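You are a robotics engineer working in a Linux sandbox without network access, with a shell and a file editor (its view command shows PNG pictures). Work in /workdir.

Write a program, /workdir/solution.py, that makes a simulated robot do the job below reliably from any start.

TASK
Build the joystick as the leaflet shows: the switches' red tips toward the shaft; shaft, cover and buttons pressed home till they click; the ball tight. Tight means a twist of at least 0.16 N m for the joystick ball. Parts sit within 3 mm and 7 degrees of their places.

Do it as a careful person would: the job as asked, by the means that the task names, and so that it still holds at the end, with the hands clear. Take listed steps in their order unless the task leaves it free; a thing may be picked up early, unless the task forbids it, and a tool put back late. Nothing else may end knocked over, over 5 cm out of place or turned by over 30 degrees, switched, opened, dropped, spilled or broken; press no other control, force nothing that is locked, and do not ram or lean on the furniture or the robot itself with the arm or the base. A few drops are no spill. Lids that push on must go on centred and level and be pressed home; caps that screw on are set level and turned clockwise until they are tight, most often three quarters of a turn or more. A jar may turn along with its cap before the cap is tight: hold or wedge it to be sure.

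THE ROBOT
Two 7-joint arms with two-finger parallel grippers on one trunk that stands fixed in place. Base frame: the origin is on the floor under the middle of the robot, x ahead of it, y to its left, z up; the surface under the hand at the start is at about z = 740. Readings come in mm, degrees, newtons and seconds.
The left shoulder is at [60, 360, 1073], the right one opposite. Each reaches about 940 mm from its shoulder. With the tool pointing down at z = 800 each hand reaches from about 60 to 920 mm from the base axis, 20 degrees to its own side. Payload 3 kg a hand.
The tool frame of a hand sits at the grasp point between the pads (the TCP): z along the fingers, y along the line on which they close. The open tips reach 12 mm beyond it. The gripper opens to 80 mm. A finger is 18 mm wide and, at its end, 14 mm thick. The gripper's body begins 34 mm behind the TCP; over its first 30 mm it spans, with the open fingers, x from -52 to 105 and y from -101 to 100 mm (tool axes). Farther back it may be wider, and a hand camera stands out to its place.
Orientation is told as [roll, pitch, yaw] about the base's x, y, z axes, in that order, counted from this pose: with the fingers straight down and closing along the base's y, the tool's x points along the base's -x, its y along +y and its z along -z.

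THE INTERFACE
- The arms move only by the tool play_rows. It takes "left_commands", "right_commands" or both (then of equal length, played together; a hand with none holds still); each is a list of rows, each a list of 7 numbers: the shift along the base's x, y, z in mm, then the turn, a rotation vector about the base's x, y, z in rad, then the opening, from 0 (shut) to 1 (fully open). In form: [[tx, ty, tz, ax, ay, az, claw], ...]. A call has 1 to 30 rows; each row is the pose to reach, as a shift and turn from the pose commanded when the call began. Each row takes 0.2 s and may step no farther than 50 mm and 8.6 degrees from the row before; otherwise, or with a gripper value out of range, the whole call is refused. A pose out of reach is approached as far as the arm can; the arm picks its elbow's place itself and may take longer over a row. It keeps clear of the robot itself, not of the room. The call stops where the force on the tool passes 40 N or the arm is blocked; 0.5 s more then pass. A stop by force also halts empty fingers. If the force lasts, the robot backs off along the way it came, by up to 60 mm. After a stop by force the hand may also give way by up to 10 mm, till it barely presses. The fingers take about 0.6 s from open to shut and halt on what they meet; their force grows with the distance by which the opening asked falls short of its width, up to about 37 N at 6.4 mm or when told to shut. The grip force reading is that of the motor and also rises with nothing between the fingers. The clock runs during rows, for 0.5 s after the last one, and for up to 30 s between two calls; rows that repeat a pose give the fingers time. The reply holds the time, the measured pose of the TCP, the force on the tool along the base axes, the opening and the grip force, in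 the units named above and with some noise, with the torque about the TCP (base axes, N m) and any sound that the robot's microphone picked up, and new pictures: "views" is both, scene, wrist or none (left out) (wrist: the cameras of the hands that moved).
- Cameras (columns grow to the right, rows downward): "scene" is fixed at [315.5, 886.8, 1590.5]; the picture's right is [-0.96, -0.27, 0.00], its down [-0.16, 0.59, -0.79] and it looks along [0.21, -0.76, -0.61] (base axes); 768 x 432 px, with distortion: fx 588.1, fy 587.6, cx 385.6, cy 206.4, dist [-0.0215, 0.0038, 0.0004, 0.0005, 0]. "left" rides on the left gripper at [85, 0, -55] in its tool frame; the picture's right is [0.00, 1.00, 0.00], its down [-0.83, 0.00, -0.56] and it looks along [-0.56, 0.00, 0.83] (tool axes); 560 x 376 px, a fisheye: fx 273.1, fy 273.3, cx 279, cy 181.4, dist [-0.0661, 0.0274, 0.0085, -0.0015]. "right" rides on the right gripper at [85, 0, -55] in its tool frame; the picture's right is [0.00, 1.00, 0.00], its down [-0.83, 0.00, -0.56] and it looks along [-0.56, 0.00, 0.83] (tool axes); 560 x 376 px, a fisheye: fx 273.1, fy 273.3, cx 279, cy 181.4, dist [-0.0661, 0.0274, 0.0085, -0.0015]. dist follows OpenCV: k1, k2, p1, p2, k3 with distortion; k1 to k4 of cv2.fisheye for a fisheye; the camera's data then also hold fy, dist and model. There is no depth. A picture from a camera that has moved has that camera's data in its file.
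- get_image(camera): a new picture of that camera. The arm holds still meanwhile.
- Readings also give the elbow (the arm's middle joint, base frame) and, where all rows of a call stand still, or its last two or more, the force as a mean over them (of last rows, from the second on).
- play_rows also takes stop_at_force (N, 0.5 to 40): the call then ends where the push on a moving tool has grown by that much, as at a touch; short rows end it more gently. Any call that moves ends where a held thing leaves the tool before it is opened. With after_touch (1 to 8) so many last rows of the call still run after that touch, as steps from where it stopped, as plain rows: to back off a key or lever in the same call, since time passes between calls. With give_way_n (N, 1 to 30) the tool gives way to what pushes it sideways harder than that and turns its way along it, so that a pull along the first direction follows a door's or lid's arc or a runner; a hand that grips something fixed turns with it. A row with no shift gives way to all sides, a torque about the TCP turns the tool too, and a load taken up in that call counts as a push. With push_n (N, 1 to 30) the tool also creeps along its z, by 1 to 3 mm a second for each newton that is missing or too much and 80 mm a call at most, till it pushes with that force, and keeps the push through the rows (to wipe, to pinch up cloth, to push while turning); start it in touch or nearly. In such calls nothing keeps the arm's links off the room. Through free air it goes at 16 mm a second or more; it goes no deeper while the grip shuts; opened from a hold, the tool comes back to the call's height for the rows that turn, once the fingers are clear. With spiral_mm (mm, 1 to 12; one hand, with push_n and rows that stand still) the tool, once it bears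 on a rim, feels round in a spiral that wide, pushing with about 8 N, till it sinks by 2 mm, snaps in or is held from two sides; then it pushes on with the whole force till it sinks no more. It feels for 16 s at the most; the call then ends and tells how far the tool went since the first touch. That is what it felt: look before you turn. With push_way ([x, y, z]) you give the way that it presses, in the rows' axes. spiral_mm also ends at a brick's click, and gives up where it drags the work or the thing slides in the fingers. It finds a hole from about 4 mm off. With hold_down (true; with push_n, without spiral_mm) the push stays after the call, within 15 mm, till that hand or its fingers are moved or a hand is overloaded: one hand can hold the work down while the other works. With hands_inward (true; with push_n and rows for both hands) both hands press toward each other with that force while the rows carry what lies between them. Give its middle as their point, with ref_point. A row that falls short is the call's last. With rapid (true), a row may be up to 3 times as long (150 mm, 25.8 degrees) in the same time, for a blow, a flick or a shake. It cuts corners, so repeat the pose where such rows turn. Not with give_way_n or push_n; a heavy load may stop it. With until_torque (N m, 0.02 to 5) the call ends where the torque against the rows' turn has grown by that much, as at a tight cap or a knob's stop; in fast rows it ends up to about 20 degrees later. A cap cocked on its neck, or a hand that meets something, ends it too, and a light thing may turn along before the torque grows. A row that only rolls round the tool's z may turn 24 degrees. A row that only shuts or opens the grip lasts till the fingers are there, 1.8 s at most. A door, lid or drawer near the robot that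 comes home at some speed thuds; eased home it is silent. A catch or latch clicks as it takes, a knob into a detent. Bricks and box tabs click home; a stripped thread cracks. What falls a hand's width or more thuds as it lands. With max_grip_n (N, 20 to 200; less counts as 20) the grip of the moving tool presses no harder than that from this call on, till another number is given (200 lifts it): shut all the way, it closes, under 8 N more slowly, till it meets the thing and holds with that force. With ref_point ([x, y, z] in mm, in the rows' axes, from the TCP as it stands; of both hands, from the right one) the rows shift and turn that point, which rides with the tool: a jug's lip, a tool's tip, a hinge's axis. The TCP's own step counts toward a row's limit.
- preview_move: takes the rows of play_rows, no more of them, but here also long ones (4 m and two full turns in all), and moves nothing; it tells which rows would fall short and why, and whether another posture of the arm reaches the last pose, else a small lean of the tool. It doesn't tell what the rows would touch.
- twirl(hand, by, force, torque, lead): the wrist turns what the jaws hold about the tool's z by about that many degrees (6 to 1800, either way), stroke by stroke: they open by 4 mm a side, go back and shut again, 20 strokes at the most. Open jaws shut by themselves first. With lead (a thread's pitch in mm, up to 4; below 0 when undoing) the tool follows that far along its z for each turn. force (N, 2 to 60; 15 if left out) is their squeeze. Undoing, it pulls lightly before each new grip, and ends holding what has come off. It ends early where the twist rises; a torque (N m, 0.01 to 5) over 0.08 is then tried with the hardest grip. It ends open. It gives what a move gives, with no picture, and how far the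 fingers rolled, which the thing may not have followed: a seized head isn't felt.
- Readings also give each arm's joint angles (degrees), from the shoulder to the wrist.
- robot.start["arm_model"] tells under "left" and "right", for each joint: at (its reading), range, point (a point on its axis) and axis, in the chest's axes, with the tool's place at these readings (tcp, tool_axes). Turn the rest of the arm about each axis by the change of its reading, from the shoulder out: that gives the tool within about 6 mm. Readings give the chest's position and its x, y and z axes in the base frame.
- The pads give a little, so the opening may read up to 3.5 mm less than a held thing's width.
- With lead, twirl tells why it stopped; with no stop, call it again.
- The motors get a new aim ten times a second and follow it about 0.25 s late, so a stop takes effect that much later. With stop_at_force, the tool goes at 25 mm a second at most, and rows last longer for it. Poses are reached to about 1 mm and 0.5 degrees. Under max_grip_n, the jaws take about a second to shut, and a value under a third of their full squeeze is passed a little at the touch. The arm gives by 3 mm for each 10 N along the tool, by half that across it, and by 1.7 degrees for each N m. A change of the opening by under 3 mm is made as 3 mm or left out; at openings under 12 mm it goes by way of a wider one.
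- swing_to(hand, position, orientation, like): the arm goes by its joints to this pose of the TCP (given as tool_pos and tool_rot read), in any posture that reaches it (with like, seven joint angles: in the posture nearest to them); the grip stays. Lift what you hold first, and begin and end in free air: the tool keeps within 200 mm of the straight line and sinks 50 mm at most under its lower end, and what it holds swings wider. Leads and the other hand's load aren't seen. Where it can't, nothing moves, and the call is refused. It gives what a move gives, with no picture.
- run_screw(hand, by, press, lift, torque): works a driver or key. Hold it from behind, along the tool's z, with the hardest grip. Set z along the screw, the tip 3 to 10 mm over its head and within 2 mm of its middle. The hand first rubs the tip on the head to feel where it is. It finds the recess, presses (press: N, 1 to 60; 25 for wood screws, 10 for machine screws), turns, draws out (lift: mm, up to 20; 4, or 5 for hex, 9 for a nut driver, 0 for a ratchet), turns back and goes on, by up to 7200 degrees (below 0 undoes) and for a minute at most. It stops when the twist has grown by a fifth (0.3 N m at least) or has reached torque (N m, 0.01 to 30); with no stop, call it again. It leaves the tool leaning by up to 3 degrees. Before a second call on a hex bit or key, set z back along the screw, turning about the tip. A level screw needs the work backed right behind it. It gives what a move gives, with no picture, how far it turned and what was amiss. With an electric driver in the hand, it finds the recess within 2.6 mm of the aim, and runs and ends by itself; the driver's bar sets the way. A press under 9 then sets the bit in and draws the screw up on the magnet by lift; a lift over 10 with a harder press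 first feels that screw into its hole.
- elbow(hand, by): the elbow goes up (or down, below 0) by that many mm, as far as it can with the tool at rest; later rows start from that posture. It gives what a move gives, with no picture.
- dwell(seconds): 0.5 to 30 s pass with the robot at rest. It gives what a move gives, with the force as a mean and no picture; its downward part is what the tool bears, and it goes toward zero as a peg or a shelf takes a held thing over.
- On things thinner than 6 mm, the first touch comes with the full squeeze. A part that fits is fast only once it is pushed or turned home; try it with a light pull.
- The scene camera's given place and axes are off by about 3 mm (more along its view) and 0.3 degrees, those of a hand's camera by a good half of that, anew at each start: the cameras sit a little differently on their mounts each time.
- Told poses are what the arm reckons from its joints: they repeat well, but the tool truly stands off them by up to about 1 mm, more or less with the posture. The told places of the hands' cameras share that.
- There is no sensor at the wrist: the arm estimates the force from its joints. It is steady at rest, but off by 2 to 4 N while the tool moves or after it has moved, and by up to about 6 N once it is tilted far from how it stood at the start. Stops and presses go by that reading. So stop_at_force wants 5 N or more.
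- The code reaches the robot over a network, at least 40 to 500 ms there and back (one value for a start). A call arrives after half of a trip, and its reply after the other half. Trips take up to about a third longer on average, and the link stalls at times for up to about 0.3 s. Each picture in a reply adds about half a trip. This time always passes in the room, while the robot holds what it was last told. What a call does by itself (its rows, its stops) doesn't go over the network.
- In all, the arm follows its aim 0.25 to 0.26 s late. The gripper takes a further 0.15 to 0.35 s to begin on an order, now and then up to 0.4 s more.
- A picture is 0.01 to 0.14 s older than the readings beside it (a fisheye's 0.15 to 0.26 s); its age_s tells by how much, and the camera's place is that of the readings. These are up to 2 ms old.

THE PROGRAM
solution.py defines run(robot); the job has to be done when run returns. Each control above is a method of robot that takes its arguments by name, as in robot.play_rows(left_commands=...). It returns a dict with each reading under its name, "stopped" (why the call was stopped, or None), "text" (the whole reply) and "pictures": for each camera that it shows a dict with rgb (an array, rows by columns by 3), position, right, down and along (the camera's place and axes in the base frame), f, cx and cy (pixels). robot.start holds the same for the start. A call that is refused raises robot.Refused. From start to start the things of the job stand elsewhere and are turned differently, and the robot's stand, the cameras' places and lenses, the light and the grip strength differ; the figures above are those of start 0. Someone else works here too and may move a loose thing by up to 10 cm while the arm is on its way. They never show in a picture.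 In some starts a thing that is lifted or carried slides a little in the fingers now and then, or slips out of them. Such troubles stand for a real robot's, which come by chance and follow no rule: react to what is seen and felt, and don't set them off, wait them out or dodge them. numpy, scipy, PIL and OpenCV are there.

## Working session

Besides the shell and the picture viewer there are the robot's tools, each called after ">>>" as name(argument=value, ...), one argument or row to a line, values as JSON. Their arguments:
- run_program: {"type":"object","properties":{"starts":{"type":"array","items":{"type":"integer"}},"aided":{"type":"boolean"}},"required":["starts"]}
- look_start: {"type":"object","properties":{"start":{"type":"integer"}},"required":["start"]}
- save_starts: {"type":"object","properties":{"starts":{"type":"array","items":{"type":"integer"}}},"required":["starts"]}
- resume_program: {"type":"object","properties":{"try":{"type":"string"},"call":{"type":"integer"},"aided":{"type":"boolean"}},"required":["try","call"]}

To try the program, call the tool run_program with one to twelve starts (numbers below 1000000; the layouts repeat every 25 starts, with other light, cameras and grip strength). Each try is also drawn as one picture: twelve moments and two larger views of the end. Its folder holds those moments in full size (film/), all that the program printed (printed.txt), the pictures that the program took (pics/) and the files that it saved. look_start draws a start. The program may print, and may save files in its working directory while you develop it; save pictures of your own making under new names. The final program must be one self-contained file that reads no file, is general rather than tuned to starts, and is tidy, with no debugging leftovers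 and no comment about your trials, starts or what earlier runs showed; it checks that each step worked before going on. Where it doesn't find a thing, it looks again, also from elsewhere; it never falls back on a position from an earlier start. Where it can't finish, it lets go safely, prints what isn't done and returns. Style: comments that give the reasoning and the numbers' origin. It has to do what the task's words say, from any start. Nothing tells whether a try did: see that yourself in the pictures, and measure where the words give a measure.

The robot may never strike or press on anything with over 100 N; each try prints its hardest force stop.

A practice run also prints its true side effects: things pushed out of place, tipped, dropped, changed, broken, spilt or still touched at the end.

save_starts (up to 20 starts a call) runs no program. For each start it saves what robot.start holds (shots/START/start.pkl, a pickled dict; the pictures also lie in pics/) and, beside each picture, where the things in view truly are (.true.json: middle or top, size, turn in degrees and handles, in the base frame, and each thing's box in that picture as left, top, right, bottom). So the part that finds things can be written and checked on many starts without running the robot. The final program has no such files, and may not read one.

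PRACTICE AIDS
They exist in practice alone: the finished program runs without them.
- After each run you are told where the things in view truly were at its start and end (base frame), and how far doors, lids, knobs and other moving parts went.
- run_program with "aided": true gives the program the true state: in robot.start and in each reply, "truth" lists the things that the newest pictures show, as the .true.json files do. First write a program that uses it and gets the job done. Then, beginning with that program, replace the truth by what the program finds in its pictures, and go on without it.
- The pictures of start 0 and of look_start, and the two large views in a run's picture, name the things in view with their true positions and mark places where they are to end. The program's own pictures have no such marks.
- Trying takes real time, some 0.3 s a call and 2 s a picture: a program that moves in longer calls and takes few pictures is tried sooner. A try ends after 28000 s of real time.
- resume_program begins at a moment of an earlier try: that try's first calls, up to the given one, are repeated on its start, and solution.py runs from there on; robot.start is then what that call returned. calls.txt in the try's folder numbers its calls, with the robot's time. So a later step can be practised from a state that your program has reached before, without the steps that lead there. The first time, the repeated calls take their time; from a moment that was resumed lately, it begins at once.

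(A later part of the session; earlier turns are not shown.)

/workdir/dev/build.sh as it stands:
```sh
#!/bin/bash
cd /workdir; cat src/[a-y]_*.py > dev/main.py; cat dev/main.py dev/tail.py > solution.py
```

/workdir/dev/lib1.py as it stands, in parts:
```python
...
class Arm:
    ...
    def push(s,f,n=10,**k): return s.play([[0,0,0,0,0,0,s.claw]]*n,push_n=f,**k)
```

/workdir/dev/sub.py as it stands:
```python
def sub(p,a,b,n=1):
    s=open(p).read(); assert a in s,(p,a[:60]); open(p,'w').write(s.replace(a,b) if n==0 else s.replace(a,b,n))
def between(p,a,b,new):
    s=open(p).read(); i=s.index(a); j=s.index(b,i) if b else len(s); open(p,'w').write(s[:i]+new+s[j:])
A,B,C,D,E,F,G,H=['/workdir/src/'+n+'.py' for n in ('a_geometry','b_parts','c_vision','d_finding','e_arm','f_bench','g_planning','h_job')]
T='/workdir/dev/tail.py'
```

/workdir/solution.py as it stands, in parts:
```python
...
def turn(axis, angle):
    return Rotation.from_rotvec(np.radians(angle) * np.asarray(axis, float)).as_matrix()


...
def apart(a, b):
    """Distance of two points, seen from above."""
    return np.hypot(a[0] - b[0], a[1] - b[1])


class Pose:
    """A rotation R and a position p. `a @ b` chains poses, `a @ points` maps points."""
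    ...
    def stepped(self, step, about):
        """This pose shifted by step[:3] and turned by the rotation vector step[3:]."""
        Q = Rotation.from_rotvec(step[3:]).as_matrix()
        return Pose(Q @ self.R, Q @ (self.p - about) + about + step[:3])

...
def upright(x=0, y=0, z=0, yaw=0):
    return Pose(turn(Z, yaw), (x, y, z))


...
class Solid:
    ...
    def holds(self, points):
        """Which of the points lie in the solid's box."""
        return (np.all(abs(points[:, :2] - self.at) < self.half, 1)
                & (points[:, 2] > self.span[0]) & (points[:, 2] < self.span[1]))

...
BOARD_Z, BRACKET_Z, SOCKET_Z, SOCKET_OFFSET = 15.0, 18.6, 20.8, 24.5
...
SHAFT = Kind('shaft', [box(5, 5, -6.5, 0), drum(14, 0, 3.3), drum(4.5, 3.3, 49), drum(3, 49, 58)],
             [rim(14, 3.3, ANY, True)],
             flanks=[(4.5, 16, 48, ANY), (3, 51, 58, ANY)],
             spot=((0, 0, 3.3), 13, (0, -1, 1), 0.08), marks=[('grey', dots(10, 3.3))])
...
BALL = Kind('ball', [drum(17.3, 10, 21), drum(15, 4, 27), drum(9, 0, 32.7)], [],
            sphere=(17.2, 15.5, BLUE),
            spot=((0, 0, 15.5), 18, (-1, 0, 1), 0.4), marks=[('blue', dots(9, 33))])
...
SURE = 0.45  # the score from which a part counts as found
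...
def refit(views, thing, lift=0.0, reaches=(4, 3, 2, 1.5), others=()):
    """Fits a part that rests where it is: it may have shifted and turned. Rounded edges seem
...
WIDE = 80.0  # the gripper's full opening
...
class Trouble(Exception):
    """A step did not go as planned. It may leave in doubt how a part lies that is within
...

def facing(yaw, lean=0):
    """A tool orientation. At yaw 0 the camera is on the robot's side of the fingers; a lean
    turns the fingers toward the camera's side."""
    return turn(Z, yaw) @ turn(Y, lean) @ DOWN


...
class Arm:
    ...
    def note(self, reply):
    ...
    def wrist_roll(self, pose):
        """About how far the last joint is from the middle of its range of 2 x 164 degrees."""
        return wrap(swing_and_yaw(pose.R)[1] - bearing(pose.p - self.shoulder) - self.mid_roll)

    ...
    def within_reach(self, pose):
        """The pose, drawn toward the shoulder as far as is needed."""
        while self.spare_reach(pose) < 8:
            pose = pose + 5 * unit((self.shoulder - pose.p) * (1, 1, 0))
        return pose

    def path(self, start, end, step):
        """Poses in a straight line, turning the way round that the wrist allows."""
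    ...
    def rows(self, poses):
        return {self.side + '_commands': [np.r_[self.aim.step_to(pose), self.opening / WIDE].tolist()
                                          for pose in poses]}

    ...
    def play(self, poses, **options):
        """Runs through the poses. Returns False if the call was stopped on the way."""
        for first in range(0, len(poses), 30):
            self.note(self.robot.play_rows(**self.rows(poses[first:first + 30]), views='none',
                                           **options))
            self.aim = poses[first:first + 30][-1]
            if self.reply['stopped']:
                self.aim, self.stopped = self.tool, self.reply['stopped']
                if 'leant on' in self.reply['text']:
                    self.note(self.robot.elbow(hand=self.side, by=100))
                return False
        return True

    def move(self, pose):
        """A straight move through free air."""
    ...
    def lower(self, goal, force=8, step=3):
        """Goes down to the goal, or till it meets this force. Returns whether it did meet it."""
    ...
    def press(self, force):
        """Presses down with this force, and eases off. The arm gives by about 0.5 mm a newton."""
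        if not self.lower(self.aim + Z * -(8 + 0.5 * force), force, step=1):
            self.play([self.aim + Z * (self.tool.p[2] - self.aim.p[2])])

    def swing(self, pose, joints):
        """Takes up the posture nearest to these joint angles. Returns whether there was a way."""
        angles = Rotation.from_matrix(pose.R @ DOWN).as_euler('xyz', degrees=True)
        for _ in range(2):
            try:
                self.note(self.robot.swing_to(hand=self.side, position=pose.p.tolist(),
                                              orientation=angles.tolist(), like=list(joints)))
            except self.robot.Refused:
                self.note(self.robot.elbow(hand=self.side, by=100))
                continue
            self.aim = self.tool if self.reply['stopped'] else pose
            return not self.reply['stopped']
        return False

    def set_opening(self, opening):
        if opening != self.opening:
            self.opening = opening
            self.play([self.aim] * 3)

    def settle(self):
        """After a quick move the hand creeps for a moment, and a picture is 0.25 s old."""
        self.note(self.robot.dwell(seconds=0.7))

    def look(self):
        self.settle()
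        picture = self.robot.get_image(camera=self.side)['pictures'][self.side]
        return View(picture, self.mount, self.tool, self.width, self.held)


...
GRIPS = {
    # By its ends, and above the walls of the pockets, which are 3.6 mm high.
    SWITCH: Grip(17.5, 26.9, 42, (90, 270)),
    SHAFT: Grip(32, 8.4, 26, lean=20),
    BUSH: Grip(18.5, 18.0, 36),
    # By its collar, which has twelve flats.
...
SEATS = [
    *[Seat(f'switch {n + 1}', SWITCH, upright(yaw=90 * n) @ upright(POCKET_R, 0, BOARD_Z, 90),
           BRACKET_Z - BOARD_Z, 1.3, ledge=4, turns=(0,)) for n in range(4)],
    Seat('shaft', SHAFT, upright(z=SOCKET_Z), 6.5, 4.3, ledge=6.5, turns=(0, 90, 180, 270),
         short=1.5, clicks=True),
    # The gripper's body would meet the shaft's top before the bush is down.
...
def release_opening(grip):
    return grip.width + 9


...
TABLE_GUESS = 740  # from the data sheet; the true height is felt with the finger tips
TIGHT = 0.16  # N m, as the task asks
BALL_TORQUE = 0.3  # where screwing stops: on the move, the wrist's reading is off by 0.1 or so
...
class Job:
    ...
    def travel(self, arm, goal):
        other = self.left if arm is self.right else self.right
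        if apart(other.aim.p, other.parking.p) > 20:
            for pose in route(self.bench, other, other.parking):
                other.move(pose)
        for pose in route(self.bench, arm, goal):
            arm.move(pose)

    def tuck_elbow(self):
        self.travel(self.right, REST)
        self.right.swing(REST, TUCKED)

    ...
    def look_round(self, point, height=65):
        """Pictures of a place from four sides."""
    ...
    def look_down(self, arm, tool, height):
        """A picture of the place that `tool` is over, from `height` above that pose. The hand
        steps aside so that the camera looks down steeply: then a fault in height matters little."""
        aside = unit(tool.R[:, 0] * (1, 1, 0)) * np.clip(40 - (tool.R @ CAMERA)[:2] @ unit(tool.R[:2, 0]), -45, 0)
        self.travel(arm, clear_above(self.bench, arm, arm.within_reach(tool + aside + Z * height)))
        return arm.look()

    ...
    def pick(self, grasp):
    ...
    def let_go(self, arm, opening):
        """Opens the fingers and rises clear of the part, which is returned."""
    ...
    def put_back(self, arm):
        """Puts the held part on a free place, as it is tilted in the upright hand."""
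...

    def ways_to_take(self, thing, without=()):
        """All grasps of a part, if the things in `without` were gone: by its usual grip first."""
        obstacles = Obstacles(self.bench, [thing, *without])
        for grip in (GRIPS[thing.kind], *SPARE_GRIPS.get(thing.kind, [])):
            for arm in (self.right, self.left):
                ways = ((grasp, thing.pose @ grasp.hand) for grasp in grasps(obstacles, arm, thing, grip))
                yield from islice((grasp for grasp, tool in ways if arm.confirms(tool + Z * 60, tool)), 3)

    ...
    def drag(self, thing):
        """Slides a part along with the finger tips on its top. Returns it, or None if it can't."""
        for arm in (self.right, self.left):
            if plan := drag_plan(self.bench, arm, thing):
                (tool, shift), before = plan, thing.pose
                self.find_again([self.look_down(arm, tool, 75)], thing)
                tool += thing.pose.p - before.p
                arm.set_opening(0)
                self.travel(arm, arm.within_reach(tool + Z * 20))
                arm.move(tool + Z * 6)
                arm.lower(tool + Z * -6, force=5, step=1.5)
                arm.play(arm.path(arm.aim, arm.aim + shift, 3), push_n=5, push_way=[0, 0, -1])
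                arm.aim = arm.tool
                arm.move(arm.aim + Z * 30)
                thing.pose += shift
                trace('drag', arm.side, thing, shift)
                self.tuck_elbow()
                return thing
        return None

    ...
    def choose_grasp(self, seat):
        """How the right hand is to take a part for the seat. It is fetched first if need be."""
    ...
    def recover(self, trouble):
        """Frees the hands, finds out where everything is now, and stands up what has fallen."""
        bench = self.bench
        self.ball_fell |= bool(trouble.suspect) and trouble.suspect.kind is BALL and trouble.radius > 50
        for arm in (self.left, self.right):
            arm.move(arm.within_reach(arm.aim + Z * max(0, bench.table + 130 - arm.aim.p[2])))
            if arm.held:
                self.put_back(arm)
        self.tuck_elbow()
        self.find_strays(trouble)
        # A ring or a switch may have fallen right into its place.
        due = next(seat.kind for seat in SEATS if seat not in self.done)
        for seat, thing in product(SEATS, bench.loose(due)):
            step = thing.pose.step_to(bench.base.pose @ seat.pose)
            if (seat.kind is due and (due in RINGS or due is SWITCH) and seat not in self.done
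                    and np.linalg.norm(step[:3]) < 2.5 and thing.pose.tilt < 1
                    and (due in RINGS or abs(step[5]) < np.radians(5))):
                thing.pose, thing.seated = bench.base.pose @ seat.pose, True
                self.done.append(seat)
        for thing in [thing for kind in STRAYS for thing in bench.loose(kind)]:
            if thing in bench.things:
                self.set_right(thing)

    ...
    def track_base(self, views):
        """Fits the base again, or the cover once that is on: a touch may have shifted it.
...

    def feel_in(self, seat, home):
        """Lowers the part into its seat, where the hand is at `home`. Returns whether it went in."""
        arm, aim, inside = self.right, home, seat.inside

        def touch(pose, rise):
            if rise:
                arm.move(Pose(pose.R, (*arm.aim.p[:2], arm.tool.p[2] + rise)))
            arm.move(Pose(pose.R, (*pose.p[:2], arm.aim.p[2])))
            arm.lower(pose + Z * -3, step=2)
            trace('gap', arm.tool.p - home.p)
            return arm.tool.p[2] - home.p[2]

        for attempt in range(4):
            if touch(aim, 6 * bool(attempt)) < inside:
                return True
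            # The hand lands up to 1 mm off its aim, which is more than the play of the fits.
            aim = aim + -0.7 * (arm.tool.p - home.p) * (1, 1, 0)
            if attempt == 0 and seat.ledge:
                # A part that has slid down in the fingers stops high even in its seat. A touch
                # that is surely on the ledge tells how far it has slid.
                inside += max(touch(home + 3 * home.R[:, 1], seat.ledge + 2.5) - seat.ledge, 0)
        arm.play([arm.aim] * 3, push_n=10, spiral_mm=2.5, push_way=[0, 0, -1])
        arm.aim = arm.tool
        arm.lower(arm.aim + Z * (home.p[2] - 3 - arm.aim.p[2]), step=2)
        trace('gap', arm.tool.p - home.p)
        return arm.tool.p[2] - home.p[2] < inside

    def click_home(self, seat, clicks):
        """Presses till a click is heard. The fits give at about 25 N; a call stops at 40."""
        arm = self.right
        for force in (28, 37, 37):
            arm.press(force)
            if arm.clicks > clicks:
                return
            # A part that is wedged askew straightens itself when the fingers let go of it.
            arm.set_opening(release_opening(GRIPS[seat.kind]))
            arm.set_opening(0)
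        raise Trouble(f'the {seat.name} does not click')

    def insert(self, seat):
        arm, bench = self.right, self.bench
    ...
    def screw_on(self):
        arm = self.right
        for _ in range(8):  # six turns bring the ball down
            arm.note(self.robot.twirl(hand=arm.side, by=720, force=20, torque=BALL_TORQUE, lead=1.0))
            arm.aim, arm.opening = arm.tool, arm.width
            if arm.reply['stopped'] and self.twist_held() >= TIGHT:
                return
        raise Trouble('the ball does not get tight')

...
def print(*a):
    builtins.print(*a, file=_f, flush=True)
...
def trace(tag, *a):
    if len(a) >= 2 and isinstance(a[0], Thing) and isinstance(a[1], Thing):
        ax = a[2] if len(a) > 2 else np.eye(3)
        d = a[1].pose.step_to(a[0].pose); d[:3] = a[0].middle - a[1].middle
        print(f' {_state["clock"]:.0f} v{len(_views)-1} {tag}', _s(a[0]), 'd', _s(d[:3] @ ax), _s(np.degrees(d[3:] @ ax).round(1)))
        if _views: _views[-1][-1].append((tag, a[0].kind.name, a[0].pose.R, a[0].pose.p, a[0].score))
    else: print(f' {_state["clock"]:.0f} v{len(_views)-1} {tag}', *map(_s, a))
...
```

```bash
cd /workdir; python3 - <<'E'
import sys; sys.path.insert(0,'/workdir/dev')
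from sub import *
sub(G,"upright(z=SOCKET_Z), 6.5, 4.3, ledge","upright(z=SOCKET_Z), 6.5, 3.7, ledge")
between(H,'    def feel_in',None,'''    def feel_in(self, seat, home):
        """Lowers the part into its seat, where the hand is at `home`. Returns whether it's in."""
        arm, aim, inside = self.right, home, seat.inside

        def touch(pose, rise):
            if rise:
                arm.move(Pose(pose.R, (*arm.aim.p[:2], arm.tool.p[2] + rise)))
            arm.move(Pose(pose.R, (*pose.p[:2], arm.aim.p[2])))
            arm.lower(pose + Z * -3, step=2)
            trace('gap', arm.tool.p - home.p)
            return arm.tool.p[2] - home.p[2]

        for attempt in range(4):
            if touch(aim, 6 * bool(attempt)) < inside:
                return True
            # The hand lands up to 1 mm off its aim, which is more than the play of the fits.
            aim = aim + -0.7 * (arm.tool.p - home.p) * (1, 1, 0)
            if attempt == 0 and seat.ledge:
                # A part that has slid down in the fingers stops high even in its seat. A touch
                # that is surely on the ledge tells how far it has slid.
                inside += max(touch(home + 3 * home.R[:, 1], seat.ledge + 2.5) - seat.ledge, 0)
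        if seat.kind is SHAFT:
            return self.turn_in(home, home.p[2] + inside)
        arm.push([arm.aim] * 3, 10, spiral_mm=2.5)
        arm.aim = arm.tool
        arm.lower(arm.aim + Z * (home.p[2] - 3 - arm.aim.p[2]), step=2)
        trace('gap', arm.tool.p - home.p)
        return arm.tool.p[2] < home.p[2] + inside

    def turn_in(self, home, level):
        """Unless the shaft comes from the block, its square foot may stand any way round. Turned
        under a light push, it sinks in within a quarter turn. Returns whether it did."""
        arm = self.right
        step = np.r_[0, 0, 0, Z * np.radians(-3 if arm.wrist_roll(home) > 0 else 3)]
        for n in range(1, 33):
            pose = home.stepped(n * step, self.bench.base.pose.p)
            arm.push([Pose(pose.R, (*pose.p[:2], arm.aim.p[2]))] * 2, 6)
            trace('gap', arm.tool.p - home.p)
            if arm.tool.p[2] < level:
                return True
        return False

    def click_home(self, seat, clicks):
        """Presses till a click is heard. The fits give at about 25 N; a call stops at 40."""
        arm = self.right
        for force in (28, 37, 37):
            arm.press(force)
            if arm.clicks > clicks:
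                return
            # A part that is wedged askew straightens itself when the fingers let go of it.
            arm.set_opening(release_opening(GRIPS[seat.kind]))
            arm.set_opening(0)
        raise Trouble(f'the {seat.name} does not click')

    def screw_on(self):
        """Turns the ball till it is tight. The thread takes just under six turns."""
        arm, caught = self.right, False
        for squeeze in (20, 20, 20, 40, 40, 40):
            arm.note(self.robot.twirl(hand=arm.side, by=720, force=squeeze, torque=BALL_TORQUE,
                                      lead=1.0))
            arm.aim, arm.opening = arm.tool, arm.width
            arm.set_opening(0)  # this also tells if the ball has fallen off
            if arm.reply_to_twirl:
                caught = True
                if self.twist_held() >= TIGHT:
                    return
        if caught:  # lifting the ball would lift the joystick
            self.let_go(arm, release_opening(GRIPS[BALL]))
            raise Stuck('the ball does not get tight')
        self.ball_fell = True  # its hole may not be where it was taken to be
        raise Trouble('the ball does not take the thread')

    def twist_held(self):
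        """Twists the ball a little at a time, as far as the pads hold or up to BALL_TORQUE.
        Pushing down keeps the base from turning along. The twist is how much the reading, which
        is steady at rest, falls when the fingers open."""
        arm = self.right

        def reading():
            arm.settle()
            return arm.reply['right_moment'][2]

        arm.push([arm.aim] * 3, 10)
        slack = reading()
        for _ in range(6):
            arm.push([arm.aim.stepped(np.r_[0, 0, 0, -Z * np.radians(2)], arm.aim.p)] * 2, 10)
            if (twisted := reading()) > slack + BALL_TORQUE:
                break
        arm.set_opening(release_opening(GRIPS[BALL]))
        trace('note', 'twist %.2f %.2f %d' % (twisted - reading(), twisted - slack, _))
        return twisted - reading()

    def is_in_place(self, thing, views):
        """Whether the views show the part in its seat, to within the 3 mm that the task allows."""
        self.track_base(views)
        others = [other for other in self.bench.things if other.seated and other is not thing]
        seen = refit(views, thing, others=others)
        trace('seated', seen, thing)
        return seen.score > 0.7 * SURE and apart(seen.pose.p, thing.pose.p) < 2.5

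    def insert(self, seat):
        arm, bench = self.right, self.bench
        if seat in self.done:
            return
        self.tuck_elbow()
        grasp = self.choose_grasp(seat)

        def tool(height):
            held = arm.held.pose if arm.held else grasp.hand.inverse
            return bench.base.pose @ seat.pose @ upright(z=height, yaw=grasp.turn) @ held.inverse

        # Seen from the posture in which the part will go in, the arm's own faults cancel out.
        views = [self.look_down(arm, tool(0), 60)]
        self.track_base(views)
        self.pick(grasp)
        clicks = arm.clicks
        for _ in range(3):
            self.travel(arm, tool(seat.entry + 10))
            views.append(arm.look())
            self.track_base(views)
            if self.feel_in(seat, tool(0)):
                break
            arm.move(Pose(arm.aim.R, (*arm.aim.p[:2], tool(seat.entry + 10).p[2])))
            views = [self.look_down(arm, tool(seat.entry), 35)]
            self.track_base(views)
        else:
            raise Trouble(f'the {seat.name} does not go in')
        if seat.clicks:
            self.click_home(seat, clicks)
            trace('pressed', arm.tool.p - tool(0).p, arm.clicks - clicks)
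        if seat.kind is BALL:
            self.screw_on()
        home = Pose(arm.aim.R, tool(0).p)
        thing = self.let_go(arm, release_opening(GRIPS[seat.kind]))
        thing.pose, thing.seated = bench.base.pose @ seat.pose, True
        self.done.append(seat)
        # The click or the twist vouches for the parts that are fast. The others only lie there.
        if not (seat.clicks or seat.kind is BALL
                or self.is_in_place(thing, [self.look_down(arm, home, 70)])
                or self.is_in_place(thing, self.look_round(thing.middle))):
            self.done.remove(seat)
            thing.seated = False
            raise Trouble(f'the {seat.name} is not in its place', thing)

    # ---- the whole

    def persist(self, name, step, *arguments):
        """Does a step, and after any trouble sorts things out and tries it anew."""
        last = None
        for _ in range(7):
            try:
                if last and self.bench:
                    self.recover(last)
                return step(*arguments)
            except Trouble as trouble:
                print(f'{name}: {trouble}')
                last = trouble
        raise Stuck(str(last))

    def install(self, seat):
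        self.persist(seat.name, self.insert, seat)

    def build(self):
        self.persist('survey', self.set_up)
        self.persist('far parts', self.gather)
        for seat in SEATS:
            self.install(seat)

    def stand_down(self):
        """Leaves nothing in the fingers, and both hands clear of the work."""
        for arm in (self.left, self.right):
            try:
                self.free_hand(arm)
            except Trouble:
                if arm.held:  # there is no free place for the part: it is set down where it is
                    arm.lower(Pose(arm.aim.R, (*arm.aim.p[:2], self.bench.table)))
                    self.let_go(arm, WIDE)


def run(robot):
    job = Job(robot)
    try:
        job.build()
        print('The joystick is built.')
    except Stuck as reason:
        print(f'Stopped, as {reason}. Not done:',
              ', '.join(seat.name for seat in SEATS if seat not in job.done))
    finally:
        job.stand_down()
''')
sub(H,"""            arm.aim, arm.opening = arm.tool, arm.width
            arm.set_opening(0)  # this also tells if the ball has fallen off
            if arm.reply_to_twirl:
""","""            arm.aim, arm.opening, stopped = arm.tool, arm.width, arm.reply['stopped']
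            arm.set_opening(0)  # this also tells if the ball has fallen off
            if stopped:
""")
sub(H,"""        for arm in (self.left, self.right):
            arm.move(arm.within_reach(arm.aim + Z * max(0, bench.table + 130 - arm.aim.p[2])))
            if arm.held:
                self.put_back(arm)
        self.tuck_elbow()
""","""        self.free_hand(self.left)
        self.free_hand(self.right)
        self.tuck_elbow()
""")
sub(H,"""    def ways_to_take(""","""    def free_hand(self, arm):
        \"\"\"Raises the hand clear of the parts, and puts down what it holds.\"\"\"
        arm.move(arm.within_reach(arm.aim + Z * max(0, TABLE_GUESS + 150 - arm.aim.p[2])))
        if arm.held:
            self.put_back(arm)
            self.free_hand(arm)

    def ways_to_take(""")
sub(H,"""                arm.play(arm.path(arm.aim, arm.aim + shift, 3), push_n=5, push_way=[0, 0, -1])
                arm.aim = arm.tool
""","""                arm.push(arm.path(arm.aim, arm.aim + shift, 3), 5)
""")
sub(E,"""    def swing(self""","""    def push(self, poses, force, **options):
        \"\"\"Runs through the poses while the hand finds the height at which it pushes down so.\"\"\"
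        self.play(poses, push_n=force, push_way=[0, 0, -1], **options)
        self.aim = Pose(self.aim.R, (*self.aim.p[:2], self.tool.p[2]))

    def swing(self""")
sub(E,"""def facing(""",'''class Stuck(Exception):
    """A step can't be finished, and trying it again would not help."""


def facing(''')
sub(E,"""            self.note(self.robot.play_rows(**self.rows(poses[first:first + 30]), views='none',
                                           **options))
""","""            rows = self.rows(poses[first:first + 30])
            try:
                self.note(self.robot.play_rows(**rows, views='none', **options))
            except self.robot.Refused as refusal:
                raise Trouble(f'a move was refused: {refusal}') from refusal
""")
E
dev/build.sh; python3 -c "import ast;ast.parse(open('solution.py').read())"; grep -v "^ [0-9]* v.* \(again\|base\|gap\|seated\)" runs/026_start9/log.txt | cut -c1-200 | tail -22;  grep -v "^ [0-9]* v.* \(base\|gap\|seated\)" runs/026_start13/log.txt | cut -c1-200 | tail -22; grep "==" runs/026_start0/log.txt runs/026_start23/log.txt | tail -17
```

```text
 89 v11 fetch right button(883.1,-68.8,740.5 y0.0 t0.0 s0.84) 40 [659.76, -75.4, 740.5]
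Stopped: the button is no longer where it was. Not done: switch 1, switch 2, switch 3, switch 4, shaft, bush, cover, button 1, button 2, washer, sleeve, ball
clock 99 real 166 cpu 25
 275 v30 again switch(660.3,-171.8,740.4 y150.2 t0.0 s0.98) d [0.03, 2.71, 0.0] [0.0, 0.0, 0.2]
 278 v31 again switch(660.2,-171.8,740.4 y150.3 t0.0 s0.83) d [-0.07, -0.02, 0.0] [0.0, 0.0, 0.1]
== shaft #187 t=308
 324 v35 again shaft(865.6,-400.3,751.4 y0.0 t0.0 s0.85) d [-0.12, 0.96, 0.0] [0.0, 0.0, 0.0]
 326 v36 again shaft(865.7,-400.3,751.4 y0.0 t0.0 s0.92) d [0.09, -0.06, 0.0] [0.0, 0.0, 0.0]
 326 v36 again block(865.2,-400.4,740.4 y-55.4 t0.0 s0.85) d [-0.24, 0.63, 0.0] [0.0, 0.0, -0.4]
   #210 play_rows stopped in row 14 (right hand): the force on the tool changed by as much as was asked; the commanded pose now lies on the row's line, as far along as  heard: snap
 348 v37 pressed [-0.16, -0.83, 1.0] 1
== bush #216 t=355
 370 v40 again bush(649.5,-436.6,740.4 y0.0 t0.0 s0.92) d [0.06, 1.15, 0.0] [0.0, 0.0, 0.0]
 373 v41 again bush(649.4,-436.5,740.4 y0.0 t0.0 s0.75) d [-0.02, 0.08, 0.0] [0.0, 0.0, 0.0]
   #251 play_rows stopped in row 3 (right hand): it sank and bears again, or is held from two sides; the commanded pose is now the measured one
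== cover #258 t=418
 433 v45 again cover(812.9,-5.1,740.4 y-45.8 t0.0 s0.21) d [0.69, 1.27, 0.0] [0.0, 0.0, -0.8]
cover: the cover is no longer where it was
cover: there is no way to get at the cover
cover: there is no way to get at the cover
cover: there is no way to get at the cover
cover: there is no way to get at the cover
SKIP the cover could not be fitted
Stopped: the cover could not be fitted. Not done: cover, button 1, button 2, washer, sleeve, ball
clock 661 real 912 cpu 124
runs/026_start0/log.txt:== switch 1 #44 t=97
runs/026_start0/log.txt:== switch 2 #120 t=216
runs/026_start0/log.txt:== switch 3 #154 t=267
runs/026_start0/log.txt:== switch 4 #220 t=388
runs/026_start0/log.txt:== shaft #246 t=432
runs/026_start23/log.txt:== switch 1 #88 t=189
runs/026_start23/log.txt:== switch 2 #122 t=243
runs/026_start23/log.txt:== switch 3 #151 t=291
runs/026_start23/log.txt:== switch 4 #178 t=338
runs/026_start23/log.txt:== shaft #206 t=386
runs/026_start23/log.txt:== bush #234 t=437
runs/026_start23/log.txt:== cover #266 t=494
runs/026_start23/log.txt:== button 1 #315 t=594
runs/026_start23/log.txt:== button 2 #346 t=655
runs/026_start23/log.txt:== washer #376 t=712
runs/026_start23/log.txt:== sleeve #515 t=957
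runs/026_start23/log.txt:== ball #546 t=1018
```

```bash
cd /workdir; python3 dev/summ.py runs/026_* | grep -o "^026_start[0-9]*\|<<[^>]*>>" | tr '\n' ' ' | cut -c1-2500; dev/build.sh
```

```text
026_start0 <<switch 1: the switch slipped out of the fingers>> <<switch 3: the switch is no longer where it was>> <<shaft: the shaft slipped out of the fingers>> <<shaft: no loose shaft is to be seen>> <<shaft: no loose shaft is to be seen>> <<shaft: no loose shaft is to be seen>> <<shaft: no loose shaft is to be seen>> <<Stopped: the shaft could not be fitted. Not done: shaft, bush, cover, button 1, button 2, >> 026_start10 026_start13 <<cover: the cover is no longer where it was>> <<cover: there is no way to get at the cover>> <<cover: there is no way to get at the cover>> <<cover: there is no way to get at the cover>> <<cover: there is no way to get at the cover>> <<Stopped: the cover could not be fitted. Not done: cover, button 1, button 2, washer, sleev>> 026_start14 <<switch 2: the fingers did not close on the switch as they should>> 026_start15 <<switch 3: the fingers did not close on the switch as they should>> <<cover: the cover slipped out of the fingers>> 026_start20 <<Stopped: the left arm falls short of [ 839.   70. 1056.]. Not done: switch 1, switch 2, sw>> 026_start23 <<washer: the washer slipped out of the fingers>> <<washer: no loose washer is to be seen>> <<washer: no loose washer is to be seen>> <<washer: no loose washer is to be seen>> <<washer: no loose washer is to be seen>> 026_start24 <<switch 3: the fingers did not close on the switch as they should>> 026_start3 026_start5 <<bush: the bush slipped out of the fingers>> 026_start7 <<cover: there is no way to get at the cover>> 026_start9 <<Stopped: the button is no longer where it was. Not done: switch 1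, switch 2, switch 3, swi>> 
```

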